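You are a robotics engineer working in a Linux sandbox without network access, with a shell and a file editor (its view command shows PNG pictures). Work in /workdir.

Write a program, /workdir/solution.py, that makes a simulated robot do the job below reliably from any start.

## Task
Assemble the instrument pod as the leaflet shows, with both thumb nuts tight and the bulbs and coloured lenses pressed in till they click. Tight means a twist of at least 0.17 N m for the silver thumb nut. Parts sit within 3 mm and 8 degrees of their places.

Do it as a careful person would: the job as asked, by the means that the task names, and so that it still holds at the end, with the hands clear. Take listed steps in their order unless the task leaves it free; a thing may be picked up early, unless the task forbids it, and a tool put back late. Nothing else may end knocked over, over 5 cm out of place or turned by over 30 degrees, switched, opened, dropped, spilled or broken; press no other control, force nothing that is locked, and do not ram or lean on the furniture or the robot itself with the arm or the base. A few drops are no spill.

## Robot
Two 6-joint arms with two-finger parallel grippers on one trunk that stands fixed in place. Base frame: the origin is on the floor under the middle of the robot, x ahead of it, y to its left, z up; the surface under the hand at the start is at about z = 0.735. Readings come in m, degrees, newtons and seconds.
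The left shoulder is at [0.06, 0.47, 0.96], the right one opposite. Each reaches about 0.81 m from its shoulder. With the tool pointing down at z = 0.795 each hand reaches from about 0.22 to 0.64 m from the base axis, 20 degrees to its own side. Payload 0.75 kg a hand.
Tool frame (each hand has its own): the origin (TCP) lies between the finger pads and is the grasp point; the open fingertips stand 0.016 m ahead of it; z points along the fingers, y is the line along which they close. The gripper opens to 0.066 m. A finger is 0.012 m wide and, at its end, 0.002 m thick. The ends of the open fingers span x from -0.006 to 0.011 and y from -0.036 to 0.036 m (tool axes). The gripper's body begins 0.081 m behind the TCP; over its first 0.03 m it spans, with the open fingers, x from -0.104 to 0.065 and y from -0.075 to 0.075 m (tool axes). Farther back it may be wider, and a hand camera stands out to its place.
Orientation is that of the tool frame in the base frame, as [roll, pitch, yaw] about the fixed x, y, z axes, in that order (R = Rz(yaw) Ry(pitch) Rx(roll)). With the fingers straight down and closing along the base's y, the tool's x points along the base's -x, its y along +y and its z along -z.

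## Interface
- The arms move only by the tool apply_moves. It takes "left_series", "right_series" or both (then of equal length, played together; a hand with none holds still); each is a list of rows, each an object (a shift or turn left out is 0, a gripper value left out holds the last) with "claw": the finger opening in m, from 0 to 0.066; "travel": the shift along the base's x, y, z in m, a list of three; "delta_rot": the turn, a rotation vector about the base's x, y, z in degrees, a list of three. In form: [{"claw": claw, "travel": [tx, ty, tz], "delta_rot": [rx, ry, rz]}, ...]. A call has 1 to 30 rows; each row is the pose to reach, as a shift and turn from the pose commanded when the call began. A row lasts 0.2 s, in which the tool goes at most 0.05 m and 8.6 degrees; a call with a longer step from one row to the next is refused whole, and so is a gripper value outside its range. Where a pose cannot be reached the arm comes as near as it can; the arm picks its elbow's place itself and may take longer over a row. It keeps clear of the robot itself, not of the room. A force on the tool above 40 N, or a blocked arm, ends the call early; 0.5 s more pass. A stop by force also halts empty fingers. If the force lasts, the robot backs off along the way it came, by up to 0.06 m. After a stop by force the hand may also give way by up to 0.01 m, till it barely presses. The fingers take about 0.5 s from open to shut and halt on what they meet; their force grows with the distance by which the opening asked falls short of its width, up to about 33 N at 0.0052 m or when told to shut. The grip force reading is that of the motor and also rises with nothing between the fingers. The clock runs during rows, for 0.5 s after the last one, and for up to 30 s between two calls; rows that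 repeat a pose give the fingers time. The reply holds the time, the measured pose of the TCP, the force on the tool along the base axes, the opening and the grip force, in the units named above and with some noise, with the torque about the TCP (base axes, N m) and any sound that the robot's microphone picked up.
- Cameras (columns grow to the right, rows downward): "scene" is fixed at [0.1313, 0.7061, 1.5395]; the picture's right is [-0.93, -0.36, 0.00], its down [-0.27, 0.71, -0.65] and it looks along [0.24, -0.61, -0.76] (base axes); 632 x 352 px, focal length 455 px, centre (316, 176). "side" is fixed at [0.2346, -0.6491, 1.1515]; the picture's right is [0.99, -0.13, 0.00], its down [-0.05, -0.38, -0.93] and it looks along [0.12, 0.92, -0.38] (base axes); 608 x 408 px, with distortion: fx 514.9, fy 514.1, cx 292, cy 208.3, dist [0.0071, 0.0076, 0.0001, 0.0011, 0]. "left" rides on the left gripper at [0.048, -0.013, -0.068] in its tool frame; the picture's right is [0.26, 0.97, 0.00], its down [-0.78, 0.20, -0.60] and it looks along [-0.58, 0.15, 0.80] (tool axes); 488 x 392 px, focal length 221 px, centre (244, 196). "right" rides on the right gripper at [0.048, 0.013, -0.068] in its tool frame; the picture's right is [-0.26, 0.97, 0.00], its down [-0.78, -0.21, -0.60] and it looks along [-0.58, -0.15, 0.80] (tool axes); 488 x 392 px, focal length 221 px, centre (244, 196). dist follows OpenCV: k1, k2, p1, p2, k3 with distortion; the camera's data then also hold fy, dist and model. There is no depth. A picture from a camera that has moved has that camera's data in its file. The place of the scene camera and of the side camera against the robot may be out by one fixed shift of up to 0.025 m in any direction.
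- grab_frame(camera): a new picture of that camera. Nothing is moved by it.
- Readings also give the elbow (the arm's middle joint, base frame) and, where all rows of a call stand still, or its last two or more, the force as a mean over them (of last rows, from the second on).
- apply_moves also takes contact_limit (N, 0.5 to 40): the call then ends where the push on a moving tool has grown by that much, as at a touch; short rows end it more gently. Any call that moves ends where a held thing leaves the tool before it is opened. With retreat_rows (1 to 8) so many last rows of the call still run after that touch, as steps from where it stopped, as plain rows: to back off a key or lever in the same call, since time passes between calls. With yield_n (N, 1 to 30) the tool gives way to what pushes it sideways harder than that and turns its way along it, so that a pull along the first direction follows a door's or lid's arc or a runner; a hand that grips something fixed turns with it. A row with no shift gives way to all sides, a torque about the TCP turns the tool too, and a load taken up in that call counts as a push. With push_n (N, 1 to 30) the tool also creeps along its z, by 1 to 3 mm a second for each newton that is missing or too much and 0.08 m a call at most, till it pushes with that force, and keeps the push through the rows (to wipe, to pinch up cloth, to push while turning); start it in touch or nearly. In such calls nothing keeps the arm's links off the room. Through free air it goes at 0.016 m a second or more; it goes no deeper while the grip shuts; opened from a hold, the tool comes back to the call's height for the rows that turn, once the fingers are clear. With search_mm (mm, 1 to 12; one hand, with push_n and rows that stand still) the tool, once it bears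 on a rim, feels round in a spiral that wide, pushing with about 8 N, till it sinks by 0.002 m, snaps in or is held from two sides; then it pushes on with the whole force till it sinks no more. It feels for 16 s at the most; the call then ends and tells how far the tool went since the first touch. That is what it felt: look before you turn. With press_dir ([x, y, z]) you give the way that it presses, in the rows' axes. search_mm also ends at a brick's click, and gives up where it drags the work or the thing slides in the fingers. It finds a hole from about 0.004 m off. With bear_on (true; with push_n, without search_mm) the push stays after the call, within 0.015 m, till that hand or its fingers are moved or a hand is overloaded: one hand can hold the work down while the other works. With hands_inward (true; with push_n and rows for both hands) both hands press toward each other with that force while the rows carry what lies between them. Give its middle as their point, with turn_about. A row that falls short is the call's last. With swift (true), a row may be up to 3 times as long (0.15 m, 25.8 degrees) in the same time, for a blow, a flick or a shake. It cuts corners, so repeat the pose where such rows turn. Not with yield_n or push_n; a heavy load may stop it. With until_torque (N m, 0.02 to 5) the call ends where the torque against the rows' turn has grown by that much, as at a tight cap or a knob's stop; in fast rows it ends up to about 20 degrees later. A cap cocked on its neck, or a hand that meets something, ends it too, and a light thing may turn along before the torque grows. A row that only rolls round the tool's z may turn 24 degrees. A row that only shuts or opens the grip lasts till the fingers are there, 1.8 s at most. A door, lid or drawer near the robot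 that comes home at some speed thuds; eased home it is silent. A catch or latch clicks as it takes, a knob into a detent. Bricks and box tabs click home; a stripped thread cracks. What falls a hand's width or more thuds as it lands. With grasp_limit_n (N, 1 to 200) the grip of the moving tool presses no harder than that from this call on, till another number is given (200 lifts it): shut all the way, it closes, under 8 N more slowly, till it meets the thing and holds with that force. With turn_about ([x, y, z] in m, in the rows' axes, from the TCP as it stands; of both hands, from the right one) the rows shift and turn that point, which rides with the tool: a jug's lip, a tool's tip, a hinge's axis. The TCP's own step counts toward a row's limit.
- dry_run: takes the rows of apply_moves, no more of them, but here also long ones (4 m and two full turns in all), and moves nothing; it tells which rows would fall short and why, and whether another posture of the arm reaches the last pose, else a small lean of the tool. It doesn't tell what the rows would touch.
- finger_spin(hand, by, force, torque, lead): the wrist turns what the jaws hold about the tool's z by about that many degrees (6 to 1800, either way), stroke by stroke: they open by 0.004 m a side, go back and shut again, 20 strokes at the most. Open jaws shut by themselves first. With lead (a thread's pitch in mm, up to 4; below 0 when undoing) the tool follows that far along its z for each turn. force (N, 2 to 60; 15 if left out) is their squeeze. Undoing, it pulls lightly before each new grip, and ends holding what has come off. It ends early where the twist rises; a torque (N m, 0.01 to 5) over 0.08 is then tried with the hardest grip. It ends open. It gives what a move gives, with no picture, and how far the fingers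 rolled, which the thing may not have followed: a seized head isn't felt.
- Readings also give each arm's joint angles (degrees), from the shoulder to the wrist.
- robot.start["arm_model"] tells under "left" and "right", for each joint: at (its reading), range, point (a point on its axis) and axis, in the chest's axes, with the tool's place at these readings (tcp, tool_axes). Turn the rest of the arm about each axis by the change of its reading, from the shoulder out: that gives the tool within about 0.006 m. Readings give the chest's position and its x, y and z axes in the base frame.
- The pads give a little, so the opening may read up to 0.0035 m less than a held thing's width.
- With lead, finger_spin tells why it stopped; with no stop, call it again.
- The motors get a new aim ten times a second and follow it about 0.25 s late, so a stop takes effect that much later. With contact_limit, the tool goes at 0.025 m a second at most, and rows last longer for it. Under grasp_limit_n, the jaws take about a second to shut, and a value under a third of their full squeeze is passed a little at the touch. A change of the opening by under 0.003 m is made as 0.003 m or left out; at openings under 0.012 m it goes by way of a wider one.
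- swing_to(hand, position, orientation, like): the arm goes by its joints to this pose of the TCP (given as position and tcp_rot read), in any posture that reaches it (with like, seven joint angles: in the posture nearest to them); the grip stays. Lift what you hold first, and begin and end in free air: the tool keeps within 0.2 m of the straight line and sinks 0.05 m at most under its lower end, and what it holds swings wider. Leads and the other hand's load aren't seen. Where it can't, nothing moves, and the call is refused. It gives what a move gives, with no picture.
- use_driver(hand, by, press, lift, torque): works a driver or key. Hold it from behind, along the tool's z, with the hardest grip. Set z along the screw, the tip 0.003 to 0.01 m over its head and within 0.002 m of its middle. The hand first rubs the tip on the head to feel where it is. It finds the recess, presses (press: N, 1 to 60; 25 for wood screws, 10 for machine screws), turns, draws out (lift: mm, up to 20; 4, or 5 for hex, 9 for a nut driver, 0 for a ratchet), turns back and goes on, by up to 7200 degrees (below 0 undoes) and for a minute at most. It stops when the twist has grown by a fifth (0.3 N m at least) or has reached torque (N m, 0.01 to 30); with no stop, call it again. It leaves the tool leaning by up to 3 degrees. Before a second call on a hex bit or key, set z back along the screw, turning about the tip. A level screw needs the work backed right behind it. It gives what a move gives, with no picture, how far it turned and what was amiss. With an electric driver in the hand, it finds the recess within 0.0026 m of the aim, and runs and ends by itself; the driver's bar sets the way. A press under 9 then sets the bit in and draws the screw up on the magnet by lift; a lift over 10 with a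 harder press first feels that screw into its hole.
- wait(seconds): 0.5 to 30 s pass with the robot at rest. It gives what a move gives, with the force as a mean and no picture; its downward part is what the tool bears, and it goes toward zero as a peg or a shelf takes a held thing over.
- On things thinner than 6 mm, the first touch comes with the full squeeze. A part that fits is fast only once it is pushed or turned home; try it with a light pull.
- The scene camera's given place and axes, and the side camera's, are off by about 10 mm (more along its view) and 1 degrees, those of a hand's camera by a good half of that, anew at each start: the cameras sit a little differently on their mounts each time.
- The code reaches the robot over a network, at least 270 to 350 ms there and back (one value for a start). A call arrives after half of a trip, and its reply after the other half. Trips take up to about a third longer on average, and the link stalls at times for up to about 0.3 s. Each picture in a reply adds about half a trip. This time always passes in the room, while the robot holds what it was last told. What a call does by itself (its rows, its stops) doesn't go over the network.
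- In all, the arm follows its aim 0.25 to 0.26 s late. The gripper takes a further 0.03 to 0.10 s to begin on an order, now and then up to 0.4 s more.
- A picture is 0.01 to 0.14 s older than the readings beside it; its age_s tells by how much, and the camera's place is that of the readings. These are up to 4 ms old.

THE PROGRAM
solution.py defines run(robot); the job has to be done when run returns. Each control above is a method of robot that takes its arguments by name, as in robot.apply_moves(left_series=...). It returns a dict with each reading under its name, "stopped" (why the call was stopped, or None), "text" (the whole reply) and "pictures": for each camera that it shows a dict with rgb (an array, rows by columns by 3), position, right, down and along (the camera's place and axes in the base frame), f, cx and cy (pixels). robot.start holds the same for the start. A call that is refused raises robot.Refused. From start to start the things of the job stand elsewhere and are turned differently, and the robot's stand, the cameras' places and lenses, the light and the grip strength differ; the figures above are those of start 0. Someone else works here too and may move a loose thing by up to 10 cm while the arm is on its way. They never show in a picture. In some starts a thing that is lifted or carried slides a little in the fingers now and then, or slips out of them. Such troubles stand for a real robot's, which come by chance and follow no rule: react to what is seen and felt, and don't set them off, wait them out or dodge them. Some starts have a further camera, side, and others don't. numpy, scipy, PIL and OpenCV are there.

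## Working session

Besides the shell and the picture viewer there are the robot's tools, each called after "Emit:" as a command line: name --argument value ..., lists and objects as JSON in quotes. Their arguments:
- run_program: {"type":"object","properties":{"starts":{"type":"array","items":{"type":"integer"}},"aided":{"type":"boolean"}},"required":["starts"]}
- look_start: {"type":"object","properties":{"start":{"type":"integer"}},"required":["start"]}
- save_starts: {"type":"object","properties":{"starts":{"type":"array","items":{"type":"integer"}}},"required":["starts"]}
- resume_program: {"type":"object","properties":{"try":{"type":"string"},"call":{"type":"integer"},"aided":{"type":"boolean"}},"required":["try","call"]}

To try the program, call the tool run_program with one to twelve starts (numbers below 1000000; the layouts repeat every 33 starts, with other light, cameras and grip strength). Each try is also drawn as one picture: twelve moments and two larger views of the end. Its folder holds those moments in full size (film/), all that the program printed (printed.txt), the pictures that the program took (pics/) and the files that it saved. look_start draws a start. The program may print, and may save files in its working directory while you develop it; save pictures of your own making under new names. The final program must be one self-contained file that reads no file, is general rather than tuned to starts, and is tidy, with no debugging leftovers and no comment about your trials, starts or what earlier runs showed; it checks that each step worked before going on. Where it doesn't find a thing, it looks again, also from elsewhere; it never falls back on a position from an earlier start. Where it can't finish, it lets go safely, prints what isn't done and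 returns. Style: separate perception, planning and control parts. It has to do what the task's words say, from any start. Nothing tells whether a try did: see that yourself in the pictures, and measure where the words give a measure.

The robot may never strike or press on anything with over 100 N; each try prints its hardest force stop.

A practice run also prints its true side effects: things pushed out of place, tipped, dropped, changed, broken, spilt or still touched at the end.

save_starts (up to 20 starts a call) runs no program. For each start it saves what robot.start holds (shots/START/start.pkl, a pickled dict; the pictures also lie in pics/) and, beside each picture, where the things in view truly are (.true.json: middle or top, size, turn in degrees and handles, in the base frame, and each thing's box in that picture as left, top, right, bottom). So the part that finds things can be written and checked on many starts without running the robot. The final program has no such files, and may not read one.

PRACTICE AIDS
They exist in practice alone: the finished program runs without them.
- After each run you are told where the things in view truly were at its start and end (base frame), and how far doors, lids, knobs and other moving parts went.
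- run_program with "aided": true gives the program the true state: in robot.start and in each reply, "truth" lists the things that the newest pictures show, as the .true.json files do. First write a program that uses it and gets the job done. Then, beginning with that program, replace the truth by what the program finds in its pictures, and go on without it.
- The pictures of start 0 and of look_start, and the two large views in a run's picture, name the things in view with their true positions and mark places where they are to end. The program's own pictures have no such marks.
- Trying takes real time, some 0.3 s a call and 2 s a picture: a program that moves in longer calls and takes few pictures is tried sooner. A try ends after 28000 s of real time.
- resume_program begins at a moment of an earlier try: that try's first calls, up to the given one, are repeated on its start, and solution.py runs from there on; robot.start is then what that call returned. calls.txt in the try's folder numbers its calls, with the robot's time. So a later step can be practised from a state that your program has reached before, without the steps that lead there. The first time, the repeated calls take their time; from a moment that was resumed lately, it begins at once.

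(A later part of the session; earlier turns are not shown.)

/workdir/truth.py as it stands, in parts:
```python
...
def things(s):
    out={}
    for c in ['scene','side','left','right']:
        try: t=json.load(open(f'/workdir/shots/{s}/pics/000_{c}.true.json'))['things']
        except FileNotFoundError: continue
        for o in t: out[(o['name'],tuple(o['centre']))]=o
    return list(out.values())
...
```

Emit:
run_program --starts '[9]'

```text
start 9: the program ran to its end; ended at 279 s after 133 calls; force stops 0; side effects: none; picture: runs/007_start9/film.png
truly, at the start (base frame, m): black pod back middle [0.415, -0.08, 0.77], turned -90.0 degrees; speedometer middle [0.433, 0.191, 0.762], turned 13.0 degrees; fuel gauge middle [0.535, 0.104, 0.762], turned 76.0 degrees; teal pod fascia middle [0.532, -0.08, 0.759], turned -90.0 degrees; small panel bulb middle [0.293, -0.018, 0.751], turned -121.0 degrees; small panel bulb middle [0.321, 0.05, 0.751], turned -56.0 degrees; small panel bulb middle [0.336, 0.229, 0.741], turned -153.0 degrees; silver thumb nut middle [0.432, -0.26, 0.751], turned -110.0 degrees; silver thumb nut middle [0.547, -0.294, 0.751], turned 102.0 degrees; green warning lens middle [0.296, -0.276, 0.751], turned -141.0 degrees; blue warning lens middle [0.484, -0.353, 0.751], turned -16.0 degrees; red warning lens middle [0.495, -0.254, 0.751], turned 83.0 degrees; pod parts board middle [0.435, -0.08, 0.745], turned -90.0 degrees; pod leaflet middle [0.755, -0.03, 0.868], turned -108.0 degrees
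truly, at the end (base frame, m): black pod back middle [0.415, -0.08, 0.77], turned -90.0 degrees; speedometer middle [0.433, 0.191, 0.762], turned 13.0 degrees; fuel gauge middle [0.535, 0.104, 0.762], turned 76.0 degrees; teal pod fascia middle [0.532, -0.08, 0.759], turned -90.0 degrees; small panel bulb middle [0.293, -0.018, 0.751], turned -121.0 degrees; small panel bulb middle [0.321, 0.05, 0.751], turned -56.0 degrees; small panel bulb middle [0.336, 0.229, 0.741], turned -153.0 degrees; silver thumb nut middle [0.432, -0.26, 0.751], turned -110.0 degrees; silver thumb nut middle [0.547, -0.294, 0.751], turned 102.0 degrees; green warning lens middle [0.296, -0.276, 0.751], turned -141.0 degrees; blue warning lens middle [0.484, -0.353, 0.751], turned -16.0 degrees; red warning lens middle [0.495, -0.254, 0.751], turned 83.0 degrees; pod parts board middle [0.435, -0.08, 0.745], turned -90.0 degrees; pod leaflet middle [0.755, -0.03, 0.868], turned -108.0 degrees; orange work shirt middle [0.639, 0.445, 0.781], its own corners (two of the hem, then the upper outer ends) [[0.599, 0.485, 0.737], [0.533, 0.41, 0.737], [0.655, 0.385, 0.736], [0.563, 0.551, 0.736]], the middle of its top edge [0.64, 0.447, 0.737], 12% lying open; yellow patch lead middle [0.564, -0.565, 0.737]
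0 1 dq rms [0.018 0.023 0.046 0.016 0.022 0.026] dF [0.28 0.26 0.23] waist [-0.01 -0.01 -0.01 -0.01]
0.5 1 dq rms [0.011 0.042 0.055 0.023 0.054 0.03 ] dF [0.77 0.16 0.18] waist [ 0.01 -0.01 -0.   -0.03]
1 1 dq rms [0.008 0.007 0.016 0.008 0.044 0.036] dF [1.65 0.21 0.09] waist [-0.03  0.    0.    0.  ]
2 1 dq rms [0.007 0.019 0.018 0.006 0.022 0.002] dF [0.57 0.15 0.16] waist [0.01 0.01 0.01 0.  ]
4 1 dq rms [0.003 0.008 0.017 0.003 0.055 0.001] dF [0.53 0.22 0.28] waist [-0.01 -0.    0.    0.01]
8 1 dq rms [0.059 0.015 0.044 0.029 0.168 0.041] dF [1.71 0.21 0.31] waist [-0.59  0.53 -0.53  0.66]
16 1 dq rms [0.069 0.024 0.072 0.037 0.225 0.08 ] dF [2.81 0.18 0.39] waist [-1.58  1.8  -1.71  1.73]
2 4 dq rms [0.024 0.019 0.028 0.023 0.043 0.021] dF [1.47 0.19 0.19] waist [-0.01 -0.01 -0.01 -0.02]
4 4 dq rms [0.024 0.021 0.054 0.026 0.261 0.054] dF [1.63 0.16 0.2 ] waist [ 0.    0.   -0.    0.01]
8 4 dq rms [0.052 0.035 0.056 0.026 0.102 0.014] dF [1.16 0.22 0.23] waist [-0.49  0.33 -0.33  0.41]
16 4 dq rms [0.058 0.028 0.053 0.034 0.144 0.024] dF [1.48 0.19 0.32] waist [-1.52  1.5  -1.48  1.48]
4 16 dq rms [0.01  0.01  0.052 0.009 0.11  0.025] dF [2.2  0.28 0.26] waist [ 0.   -0.    0.    0.02]
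16 16 dq rms [0.086 0.021 0.054 0.134 0.145 0.077] dF [1.93 0.25 0.38] waist [-1.41  1.43 -1.46  1.52]
```

```bash
cd /workdir; ls; cat lib0.py; cat vis0.py
```

```text
D.pkl
D2.pkl
S.pkl
__pycache__
an1.py
an2.py
an3.py
an4.py
an5.py
ba.py
ba2.py
lib0.py
mont.py
pics
runs
shots
solution.py
start0
truth.py
v
vis0.py
import numpy as np, pickle, time
from scipy.spatial.transform import Rotation as Rot
np.set_printoptions(precision=3,suppress=True,linewidth=170)
def rv(v): return Rot.from_rotvec(v).as_matrix()
def lg(R): return Rot.from_matrix(R).as_rotvec()
def Rz(a): c,s=np.cos(a),np.sin(a); return np.array([[c,-s,0],[s,c,0],[0,0,1.]])
def Ry(a): c,s=np.cos(a),np.sin(a); return np.array([[c,0,s],[0,1.,0],[-s,0,c]])
def Rx(a): c,s=np.cos(a),np.sin(a); return np.array([[1.,0,0],[0,c,-s],[0,s,c]])
UP=np.array([0.05955,0,0.3]); FORE=0.3; TOOL=0.1997
LIM=np.radians([[-175,175],[-104,70],[2,178],[-175,175],[-105,126],[-175,175]])
SH={'left':np.array([0.06,0.47,0.96]),'right':np.array([0.06,-0.47,0.96])}
SG={'left':np.array([-1,1,1,-1,1,-1.]),'right':np.ones(6)}
def chain(h,q):
    R0=Rz(q[0]);R1=R0@Ry(q[1]);e=SH[h]+R1@UP;R2=R1@Ry(q[2]);w=e+R2[:,2]*FORE
    R3=R2@Rz(q[3]);R4=R3@Ry(q[4]);R5=R4@Rz(q[5]);p=w+R5[:,2]*TOOL
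    return p,R5,[SH[h],SH[h],e,w,w,w],[R0[:,2],R1[:,1],R2[:,1],R3[:,2],R4[:,1],R5[:,2]]
def fk(h,q): return chain(h,q)[:2]
def jac(h,q):
    p,R,pts,ax=chain(h,q)
    return np.array([np.r_[np.cross(a,p-o),a] for o,a in zip(pts,ax)]).T
def ik(h,p,R,flip=False):
    w=p-R[:,2]*TOOL-SH[h];q0=np.arctan2(w[1],w[0]);r=np.hypot(w[0],w[1]);d=np.linalg.norm(w)
    L=np.linalg.norm(UP);o=np.arctan2(UP[0],UP[2])
    c=(d*d-L*L-FORE**2)/(2*L*FORE)
    if abs(c)>1: return None
    b=np.arccos(c);q1=np.arctan2(r,w[2])-np.arctan2(FORE*np.sin(b),L+FORE*c)-o;q2=b+o
    M=(Rz(q0)@Ry(q1+q2)).T@R
    s=-1 if flip else 1
    q4=s*np.arccos(np.clip(M[2,2],-1,1));q3=np.arctan2(s*M[1,2],s*M[0,2]);q5=np.arctan2(s*M[2,1],-s*M[2,0])
    return np.array([q0,q1,q2,q3,q4,q5])
def ok(q,m=3): return q is not None and np.all(q>LIM[:,0]+np.radians(m)) and np.all(q<LIM[:,1]-np.radians(m))
def qread(r,h): return np.radians(np.array(r[h+'_joint angles'])[[0,1,3,4,5,6]])*SG[h]
def pread(r,h): return np.array(r[h+'_position']),Rot.from_euler('xyz',r[h+'_tcp_rot'],degrees=True).as_matrix()
DOWN=np.diag([-1.,1,-1])
def orient(yaw,tilt=0,side=0):
    "degrees; tilt>0 leans the fingers forward (away from camera side)"
    return Rz(np.radians(yaw))@Ry(-np.radians(tilt))@Rx(np.radians(side))@DOWN
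class Rig:
    def __init__(s,robot):
        s.robot=robot;s.r=robot.start;s.cmd={h:pread(s.r,h) for h in SH};s.log=[]
    def rows(s,h,poses,claw=None,**kw):
        p0,R0=s.cmd[h]
        rows=[dict(travel=(p-p0).tolist(),delta_rot=np.degrees(lg(R@R0.T)).tolist()) for p,R in poses]
        if claw is not None:
            for r in rows:r['claw']=claw
        r=s.robot.apply_moves(**{h+'_series':rows},**kw);s.r=r;s.cmd[h]=poses[-1]
        s.log.append(dict(kind='move',h=h,cmd=poses[-1],r=r,poses=poses,kw=kw))
        ex=s.extra(r)
        if r['stopped'] or ex: print('  !',r['stopped'],ex)
        return r
    def extra(s,r):
        import re
        return [l for l in r['text'].split('\n') if not re.match(r'(t:|left_|right_|chest|\w+ joints allow)',l)]
    def go(s,h,p,R,claw=None,hold=1,**kw):
        p=np.array(p,float);qa=ik(h,*s.cmd[h]);qb=ik(h,p,R)
        assert ok(qb,1),(h,p,qb)
        n=1
        while True:
            P=[fk(h,qa+(qb-qa)*i/n) for i in range(n+1)]
            if all(np.linalg.norm(a[0]-b[0])<0.04 and np.linalg.norm(lg(a[1]@b[1].T))<np.radians(8) for a,b in zip(P,P[1:])):break
            n+=1
        P=P[1:]
        while len(P)>20: s.rows(h,P[:20],claw);P=P[20:]
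        return s.rows(h,P+[P[-1]]*hold,claw,**kw)
    def line(s,h,p,R=None,claw=None,step=0.01,hold=1,**kw):
        p=np.array(p,float);p0,R0=s.cmd[h];R=R0 if R is None else R;w=lg(R@R0.T)
        n=int(min(28,max(1,np.ceil(np.linalg.norm(p-p0)/step),np.ceil(np.linalg.norm(w)/np.radians(6)))))
        return s.rows(h,[(p0+(p-p0)*min(1,i/n),rv(w*min(1,i/n))@R0) for i in range(1,n+1+hold)],claw,**kw)
    def shot(s,c,tag=''):
        r=s.robot.grab_frame(camera=c);s.log.append(dict(kind='shot',h=c,pic=r['pictures'][c],r=s.r,truth=r.get('truth'),tag=tag));return r['pictures'][c]
    def save(s): pickle.dump(s.log,open('log.pkl','wb'))
def find(truth,name): return [t for t in truth if name in t['name']]
def qbest(r,h):
    q=qread(r,h);p,R=pread(r,h);e=np.array(r[h+'_elbow'])
    pp,RR,pts,ax=chain(h,q);J=jac(h,q);Je=np.zeros((3,6))
    for j in(0,1):Je[:,j]=np.cross(ax[j],pts[2]-pts[j])
    A=np.vstack([J[:3]/5e-5,J[3:]/6e-4,Je/7e-5,np.eye(6)/6e-4]);b=np.r_[(p-pp)/5e-5,lg(R@RR.T)/6e-4,(e-pts[2])/7e-5,np.zeros(6)]
    return q+np.linalg.lstsq(A,b,rcond=None)[0]
from lib0 import *
import cv2
from PIL import Image
class Cam:
    def __init__(s,p,R,f=221.3,cx=244.,cy=196.): s.p=np.array(p,float);s.R=np.array(R,float);s.f=f;s.cx=cx;s.cy=cy
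    @staticmethod
    def of(pic):
        R=np.array([pic['right'],pic['down'],pic['along']]).T;U,_,V=np.linalg.svd(R)
        return Cam(pic['position'],U@V,pic['f'],pic['cx'],pic['cy'])
    def proj(s,X):
        c=(np.asarray(X)-s.p)@s.R;return np.stack([s.cx-.5+s.f*c[...,0]/c[...,2],s.cy-.5+s.f*c[...,1]/c[...,2]],-1)
    def ray(s,uv):
        uv=np.asarray(uv,float);return np.stack([(uv[...,0]-s.cx+.5)/s.f,(uv[...,1]-s.cy+.5)/s.f,np.ones(uv.shape[:-1])],-1)@s.R.T
    def onz(s,uv,z):
        d=s.ray(uv);return s.p+d*((z-s.p[2])/d[...,2])[...,None]
    def moved(s,x): return Cam(s.p+x[:3],rv(x[3:6])@s.R,s.f,s.cx,s.cy)
def rect(img,cam,c,z,w,h,res,grid=0.01):
    "top view: columns = -y, rows = -x"
    ys=c[1]-(np.arange(int(w/res))*res-w/2);xs=c[0]-(np.arange(int(h/res))*res-h/2)
    X,Y=np.meshgrid(xs,ys,indexing='ij');uv=cam.proj(np.stack([X,Y,np.full_like(X,z)],-1)).astype(np.float32)
    o=cv2.remap(img,uv[...,0],uv[...,1],cv2.INTER_CUBIC)
    if grid:
        for k in range(-30,31):
            u=int(round((w/2+k*grid)/res));v=int(round((h/2+k*grid)/res))
            if 0<=u<o.shape[1]: o[::3,u]=(255,0,255) if k%5==0 else (0,160,0)
            if 0<=v<o.shape[0]: o[v,::3]=(255,0,255) if k%5==0 else (0,160,0)
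    return o
def shots(run,h=None):
    return [e for e in pickle.load(open(f'/workdir/runs/{run}/log.pkl','rb')) if e['kind']=='shot' and (h is None or e['h']==h)]
```

```bash
cd /workdir; cat ba.py; cat an3.py; cat truth.py mont.py; ls runs runs/003_start0/pics | head -80
```

```text
from vis0 import *
from scipy.ndimage import gaussian_filter1d
LUM=(.3,.5,.2);WARM=(1,0,-1);GREEN=(-.6,1.1,-.5);RED=(1,-.5,-.5);BLUE=(-.5,-.5,1)
neg=lambda c:tuple(-x for x in c)
def circle(cx,cy,r,n,a0=0,a1=360):
    a=np.radians(a0+(np.arange(n)+.5)/n*(a1-a0));N=np.stack([np.cos(a),np.sin(a)],1);return np.array([cx,cy])+r*N,N
def rrect(cx,cy,hx,hy,r,nx,ny,nc):
    P=[];N=[]
    for s in(1,-1):
        t=(np.arange(ny)+.5)/ny*2-1;P.append(np.stack([np.full(ny,s*hx),t*(hy-r)],1));N.append(np.tile([s,0],(ny,1)))
        t=(np.arange(nx)+.5)/nx*2-1;P.append(np.stack([t*(hx-r),np.full(nx,s*hy)],1));N.append(np.tile([0,s],(nx,1)))
    if nc:
      for k,(sx,sy) in enumerate([(1,1),(-1,1),(-1,-1),(1,-1)]):
        p,n=circle(sx*(hx-r),sy*(hy-r),r,nc,90*k,90*k+90);P.append(p);N.append(n)
    return np.vstack(P)+[cx,cy],np.vstack(N).astype(float)
class Model:
    def __init__(s): s.items=[]
    def add(s,name,PN,z,ch,out=1,vis=0):
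        "out=+1: the bright side is inside; vis=+1 only where wall faces camera, -1 where it faces away"
        P,N=PN;n=len(P);s.items.append((np.c_[P,np.full(n,z)]/1000,np.c_[N*out,np.zeros(n)],np.tile(ch,(n,1)),np.full(n,vis),[name]*n))
    def done(s):
        s.P,s.N,s.C,s.V=[np.concatenate([i[k] for i in s.items]) for k in range(4)];s.name=np.array(sum([i[4] for i in s.items],[]));return s
    def placed(s,p,R):
        s.P=s.P@R.T+p;s.N=s.N@R.T;return s
def join(*ms):
    m=Model()
    for k in 'P','N','C','V','name': setattr(m,k,np.concatenate([getattr(x,k) for x in ms]))
    return m
S0=dict(hx=43,rc=20,rimz=15,rimw=3,by=46,bro=30,bri=27.7,bz=9,sy=-52,sro=22,sri=19.5,sz=9,ky=-6,kdx=25,kro=7,kri=4.3,kz=9,
 fhx=43,fhy=112,frc=20,fz=20,fby=46,fbr=26,fsy=-52,fsr=17,fty=96,ftr=3.3,fky=-6,fkdx=25,fro=9.5,fri=6.8,fhr=4.3,fbz=29,barx=40,bary=11,fx=117,fy=0,
 bx=20,bhx=145,bhy=300,th=10,r1x=-65,r1y=235,r2x=-25,r2y=-215,rdy=40,rhr=4,rz=10,r2hr=4,rhx=10,rhy=50)
def pod(S):
    m=Model()
    o=rrect(0,0,S['hx'],112,S['rc'],8,30,5)
    m.add('rim',o,S['rimz'],(-.8,-.4,.4),1,-1);m.add('foot',o,0,(-.8,-.4,.4),1,1)
    w=S['rimw'];m.add('rimin',rrect(0,0,S['hx']-w,112-w,S['rc']-w,8,30,5),S['rimz'],LUM,-1)
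    for k in 'bs':
        m.add(k+'o',circle(0,S[k+'y'],S[k+'ro'],28,20,340),S[k+'z'],LUM);m.add(k+'i',circle(0,S[k+'y'],S[k+'ri'],28,20,340),S[k+'z'],LUM,-1)
    for i in(-1,0,1):
        m.add('ko',circle(i*S['kdx'],S['ky'],S['kro'],16),S['kz'],LUM);m.add('ki',circle(i*S['kdx'],S['ky'],S['kri'],10),S['kz'],LUM,-1,-1)
    return m.done()
def fascia(S):
    m=Model();o=rrect(0,0,S['fhx'],S['fhy'],S['frc'],8,30,5)
    m.add('fo',o,S['fz'],GREEN);m.add('ffoot',o,0,(-1,0,.5),1,1)
    m.add('fb',circle(0,S['fby'],S['fbr'],30),S['fz'],GREEN,-1);m.add('fs',circle(0,S['fsy'],S['fsr'],24),S['fz'],GREEN,-1)
    for s in(1,-1): m.add('ft',circle(0,s*S['fty'],S['ftr'],8),S['fz'],LUM,-1)
    for i,c in zip((-1,0,1),(RED,BLUE,GREEN)):
        m.add('fro',circle(i*S['fkdx'],S['fky'],S['fro'],16),S['fbz'],c);m.add('fri',circle(i*S['fkdx'],S['fky'],S['fri'],12),S['fbz'],c,-1)
        m.add('fh',circle(i*S['fkdx'],S['fky'],S['fhr'],10),S['fbz'],LUM,-1,-1)
    b=rrect(0,S['fky'],S['barx'],S['bary'],4,3,12,0);m.add('bar',b,S['fbz'],neg(GREEN),1,-1);m.add('barfoot',b,S['fz'],neg(GREEN),1,1)
    return m.done()
def board(S):
    m=Model();o=rrect(S['bx'],0,S['bhx'],S['bhy'],4,16,32,0)
    m.add('bo',o,0,WARM,1,-1);m.add('bf',o,-S['th'],WARM,1,1)
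    for k in '12':
        for i in(-1,0,1): m.add('rh'+k,circle(S['r'+k+'x'],S['r'+k+'y']+i*S['rdy'],S['rhr' if k=='1' else 'r2hr'],8),S['rz'],LUM,-1)
    return m.done()
def scene(S,fas=True):
    ms=[pod(S),board(S)]
    if fas: ms.append(fascia(S).placed(np.array([S['fx'],S['fy'],0])/1000,np.eye(3)))
    return join(*ms)
def measure(img,mask,cam,m,rad,sig=0.8):
    view=cam.p-m.P;facing=(view*m.N).sum(1)
    uv=cam.proj(m.P);T=np.cross([0,0,1.],m.N);t=cam.proj(m.P+T*1e-4)-uv;n0=cam.proj(m.P+m.N*1e-4)-uv
    n=np.stack([t[:,1],-t[:,0]],1);n/=np.linalg.norm(n,axis=1)[:,None];n*=np.sign((n*n0).sum(1))[:,None]
    H,W=img.shape[:2];ok=(m.V*facing>=0)&((-view@cam.R[:,2])>0.02)&(uv[:,0]>3)&(uv[:,0]<W-4)&(uv[:,1]>3)&(uv[:,1]<H-4)
    i=np.nonzero(ok)[0];i=i[~mask[uv[i,1].astype(int),uv[i,0].astype(int)]]
    s=np.arange(-rad-2,rad+2.01,.5);xy=(uv[i,None]+n[i,None]*s[None,:,None]).astype(np.float32)
    prof=(cv2.remap(img,xy[...,0],xy[...,1],cv2.INTER_CUBIC,borderMode=cv2.BORDER_REPLICATE)*m.C[i,None]).sum(2)
    g=-gaussian_filter1d(prof,sig*2,axis=1,order=1)*2
    gw=g*np.exp(-.5*(s/(rad*.8))**2);peak=(g>=np.roll(g,1,1))&(g>np.roll(g,-1,1));gw[~peak]=0;gw[:,:3]=0;gw[:,-3:]=0
    k=np.clip(gw.argmax(1),1,len(s)-2);a=np.arange(len(i));y0,y1,y2=g[a,k-1],g[a,k],g[a,k+1]
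    d=s[k]+.25*(y0-y2)/np.minimum(y0-2*y1+y2,-1e-6);good=(gw[a,k]>0)&(y1>2.5)
    i=i[good];return i,uv[i]+n[i]*d[good,None],n[i],y1[good]
def fitcam(img,mask,cam,m,rads=(6,4,3,2,2)):
    for rad in rads:
        i,q,n,st=measure(img,mask,cam,m,rad,max(.6,rad/5))
        for it in range(3):
            f=lambda x:((cam.moved(x).proj(m.P[i])-q)*n).sum(1)
            r=f(np.zeros(6));J=np.stack([(f(np.eye(6)[k]*1e-6)-r)/1e-6 for k in range(6)],1)
            w=np.minimum(st/10,1)/(1+(r/(rad*.25))**2)
            cam=cam.moved(-np.linalg.solve(J.T@(J*w[:,None])+np.eye(6)*10,J.T@(w*r)))
    return cam,(i,q,n,w,r,J)
def finger_mask(E):
    A=np.array([e['pic']['rgb'].max(2) for e in E if e['tag']==''])
    m=(np.percentile(A,90,axis=0)<95);m[:100]=0
    m=cv2.morphologyEx(m.astype(np.uint8),cv2.MORPH_OPEN,np.ones((5,5)));return cv2.dilate(m,np.ones((9,9)))>0
def coarse(img,cam,mask):
    "shift by brass ring template in the rectified view"
    o=rect(img,cam,(0,0),0.009,0.2,0.2,0.001,0);b=np.clip(o[...,0]-o[...,2]-20,0,60)/60
    T=np.zeros((76,60),np.float32);T[:]=-.3
    for k in(-1,0,1): cv2.circle(T,(36,38+25*k),6,3,3)
    best=None
    for a in range(-9,10,3):
        Ta=cv2.warpAffine(T,cv2.getRotationMatrix2D((30,38),a,1),(60,76))
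        R=cv2.matchTemplate(b.astype(np.float32),Ta,cv2.TM_CCORR);_,v,_,l=cv2.minMaxLoc(R)
        if best is None or v>best[0]: best=v,l,a
    v,l,a=best;d=np.array([-(l[1]+38-100),-(l[0]+30-100),0])/1000;Q=Rz(-np.radians(a))
    return Cam(Q@(cam.p-d),Q@cam.R)
def draw(img,cam,m,i=None,q=None,sc=3):
    o=cv2.resize(np.clip(img,0,255).astype(np.uint8),None,fx=sc,fy=sc,interpolation=cv2.INTER_CUBIC)
    for u in cam.proj(m.P if i is None else m.P[i]):
        if abs(u).max()<2000: cv2.circle(o,tuple(np.round((u+.5)*sc-.5).astype(int)),1,(255,0,255),-1)
    if q is not None:
        for u in q: cv2.circle(o,tuple(np.round((u+.5)*sc-.5).astype(int)),1,(0,255,0),-1)
    return o
if __name__=='__main__':
    D=[]
    for run,c in [('004_start4',(.415,.02)),('004_start1',(.365,-.03)),('004_start13',(.415,.02))]:
        for h in('left','right'):
            E=shots(run,h);mask=finger_mask(E)
            for e in E:
                if e['tag']:continue
                img=e['pic']['rgb'].astype(np.float32);c0=Cam.of(e['pic']);c0.p-=[c[0],c[1],.745]
                cam=coarse(img,c0,mask);cam,_=fitcam(img,mask,cam,pod(S0),(10,8,6,4,3))
                D.append(dict(run=run,h=h,img=e['pic']['rgb'],mask=mask,c0=c0,cam=cam,r=e['r'],fas=run!='004_start13',n=(abs(_[4])<1).sum()))
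    pickle.dump(D,open('D.pkl','wb'));print([int(d['n']) for d in D])
    Image.fromarray(np.vstack([np.hstack([draw(D[k]['img'],D[k]['cam'],scene(S0,D[k]['fas']),sc=2) for k in ks]) for ks in ([3,40],[75,110])])).save('v/a.png')
from ba import *
from scipy.optimize import least_squares
import __main__
D=pickle.load(open('D2.pkl','rb'))
POD={'004_start4':(.415,.02),'004_start1':(.365,-.03),'004_start13':(.415,.02)}
def mount(h):
    sg=1 if h=='left' else -1
    R=np.array([[.256*sg,.9667,0],[0,0,0],[-.577,.153*sg,.8022]]);R[1]=np.cross(R[2],R[0]);U,_,V=np.linalg.svd(R.T)
    return np.array([.0474,-.0126*sg,-.0677]),U@V
def levers(h,q):
    p,R,pts,ax=chain(h,q);g=np.array([0,0,-1.])
    f=lambda j,x:np.dot(np.cross(x-pts[j],g),ax[j])
    return p,R,f,pts
for run in POD:
  for h in('left','right'):
    G=[d for d in D if d['run']==run and d['h']==h and d['rms']<.45]
    o=np.r_[POD[run],.745];mp,mR=mount(h)
    Q=[]
    for d in G:
        R=d['c0'].R@mR.T;p,R1=pread(d['r'],h);Q.append(ik(h,p,R1))
    if run=='004_start4' and h=='left':
        for d,q in zip(G,Q):
            dR=d['cam'].R@d['c0'].R.T;p=pread(d['r'],h)[0]-o
            print(np.degrees(q).round(0),'dTCP',((d['cam'].p+dR@(p-d['c0'].p)-p)*1000).round(1),'dR',np.degrees(lg(dR)).round(2))
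    def res(x,model):
        out=[]
        for d,q in zip(G,Q):
            dq=np.radians(x[6:12]).copy();p,R,f,pts=levers(h,q)
            if model>0: dq+=np.radians([0,x[12]*f(1,pts[3]),x[13]*f(2,pts[3]),x[14]*f(3,p),x[15]*f(4,p),0])
            p,R=fk(h,q+dq);cp=p+R@(mp+x[:3]/1000);cR=R@rv(np.radians(x[3:6]))@mR
            if model>1: cp=cp+x[16:19]/1000
            t=np.array([0,0,.12]);out.append(np.r_[(cp+cR@t-o-d['cam'].p-d['cam'].R@t)*1000,np.degrees(lg(cR@d['cam'].R.T))*3])
        return np.r_[np.ravel(out),x*.01]
    for model in (0,1,2):
        S=least_squares(res,np.zeros(19),args=(model,));r=S.fun[:-19].reshape(-1,6)/[1,1,1,3,3,3]
        print(run,h,model,'rms',r.std(0).round(2),'x',S.x.round(1))
import json,glob,pickle
def things(s):
    out={}
    for c in ['scene','side','left','right']:
        try: t=json.load(open(f'/workdir/shots/{s}/pics/000_{c}.true.json'))['things']
        except FileNotFoundError: continue
        for o in t: out[(o['name'],tuple(o['centre']))]=o
    return list(out.values())
def start(s): return pickle.load(open(f'/workdir/shots/{s}/start.pkl','rb'))
import sys
from PIL import Image, ImageDraw
def mont(files,out,cols=3,scale=1.0,crop=None):
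    ims=[]
    for f in files:
        im=Image.open(f).convert('RGB')
        if crop: im=im.crop(crop)
        if scale!=1: im=im.resize((int(im.width*scale),int(im.height*scale)),Image.LANCZOS)
        ImageDraw.Draw(im).text((3,3),f.split('/')[-1],fill=(255,255,0))
        ims.append(im)
    w=max(i.width for i in ims);h=max(i.height for i in ims)
    W=Image.new('RGB',(w*min(cols,len(ims)),h*((len(ims)+cols-1)//cols)))
    for k,i in enumerate(ims): W.paste(i,((k%cols)*w,(k//cols)*h))
    W.save(out)
if __name__=='__main__':
    mont(sys.argv[4:],sys.argv[1],int(sys.argv[2]),float(sys.argv[3]))
runs:
003_start0
004_start1
004_start13
004_start4
005_start0
006_start2
006_start5
006_start7
006_start9
007_start9

runs/003_start0/pics:
000_left.json
000_left.png
000_right.json
000_right.png
000_scene.json
000_scene.png
000_side.json
000_side.png
002_left.json
002_left.png
007_left.json
007_left.png
009_left.json
009_left.png
011_left.json
011_left.png
014_left.json
014_left.png
016_left.json
016_left.png
018_left.json
018_left.png
021_left.json
021_left.png
024_right.json
024_right.png
026_right.json
026_right.png
030_right.json
030_right.png
```

View /workdir/start0/pics/000_scene.png

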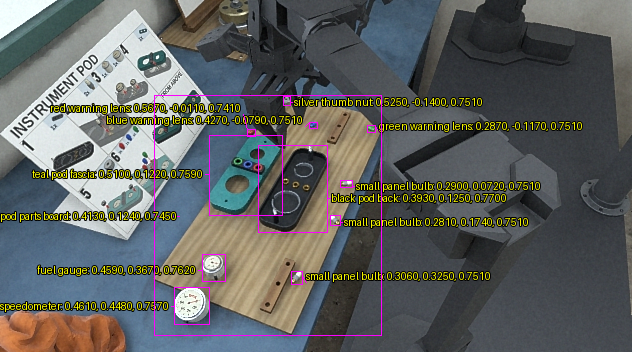

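```bash
cd /workdir; python3 mont.py v/a.png 4 1.0 runs/003_start0/pics/0{02,07,09,11,14,16,18,21}_left.png runs/003_start0/pics/0{24,26,30}_right.png; python3 -c "
from truth import *
for t in things(0): print(t)
"
```

```text
{'name': 'black pod back', 'centre': [0.393, 0.125, 0.77], 'size': [0.224, 0.086, 0.05], 'yaw': -91.0, 'tilt': 0, 'foot_top_z': [0.745, 0.795], 'box': [345, 17, 488, 113]}
{'name': 'speedometer', 'centre': [0.461, 0.448, 0.757], 'size': [0.056, 0.06, 0.035], 'yaw': -1.0, 'tilt': 13, 'foot_top_z': [0.734, 0.781]}
{'name': 'fuel gauge', 'centre': [0.459, 0.367, 0.762], 'size': [0.039, 0.042, 0.035], 'yaw': 37.0, 'tilt': 0, 'foot_top_z': [0.745, 0.78]}
{'name': 'teal pod fascia', 'centre': [0.51, 0.122, 0.759], 'size': [0.224, 0.086, 0.029], 'yaw': -91.0, 'tilt': 0, 'foot_top_z': [0.745, 0.774], 'box': [338, 109, 488, 178]}
{'name': 'small panel bulb', 'centre': [0.281, 0.174, 0.751], 'size': [0.012, 0.012, 0.027], 'yaw': -34.0, 'tilt': 90, 'foot_top_z': [0.745, 0.757]}
{'name': 'small panel bulb', 'centre': [0.306, 0.325, 0.751], 'size': [0.012, 0.012, 0.027], 'yaw': -104.0, 'tilt': 90, 'foot_top_z': [0.745, 0.757]}
{'name': 'small panel bulb', 'centre': [0.29, 0.072, 0.751], 'size': [0.012, 0.012, 0.027], 'yaw': -144.0, 'tilt': 90, 'foot_top_z': [0.745, 0.757]}
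{'name': 'silver thumb nut', 'centre': [0.505, -0.04, 0.751], 'size': [0.025, 0.025, 0.013], 'yaw': 147.0, 'tilt': 0, 'foot_top_z': [0.745, 0.758], 'box': [303, 152, 319, 167]}
{'name': 'silver thumb nut', 'centre': [0.525, -0.14, 0.751], 'size': [0.025, 0.025, 0.013], 'yaw': 96.0, 'tilt': 0, 'foot_top_z': [0.745, 0.758], 'box': [249, 171, 263, 184]}
{'name': 'green warning lens', 'centre': [0.287, -0.117, 0.751], 'size': [0.013, 0.013, 0.018], 'yaw': 159.0, 'tilt': 90, 'foot_top_z': [0.745, 0.758], 'box': [235, 3, 246, 23]}
{'name': 'blue warning lens', 'centre': [0.427, -0.079, 0.751], 'size': [0.013, 0.013, 0.018], 'yaw': 65.0, 'tilt': 90, 'foot_top_z': [0.745, 0.758], 'box': [278, 115, 290, 125]}
{'name': 'red warning lens', 'centre': [0.567, -0.011, 0.741], 'size': [0.013, 0.013, 0.018], 'yaw': -28.0, 'tilt': 90, 'foot_top_z': [0.733, 0.75], 'box': [320, 178, 331, 185]}
{'name': 'pod parts board', 'centre': [0.413, 0.124, 0.745], 'size': [0.6, 0.29, 0.02], 'yaw': -91.0, 'tilt': 0, 'foot_top_z': [0.735, 0.755], 'box': [192, 0, 488, 188]}
```

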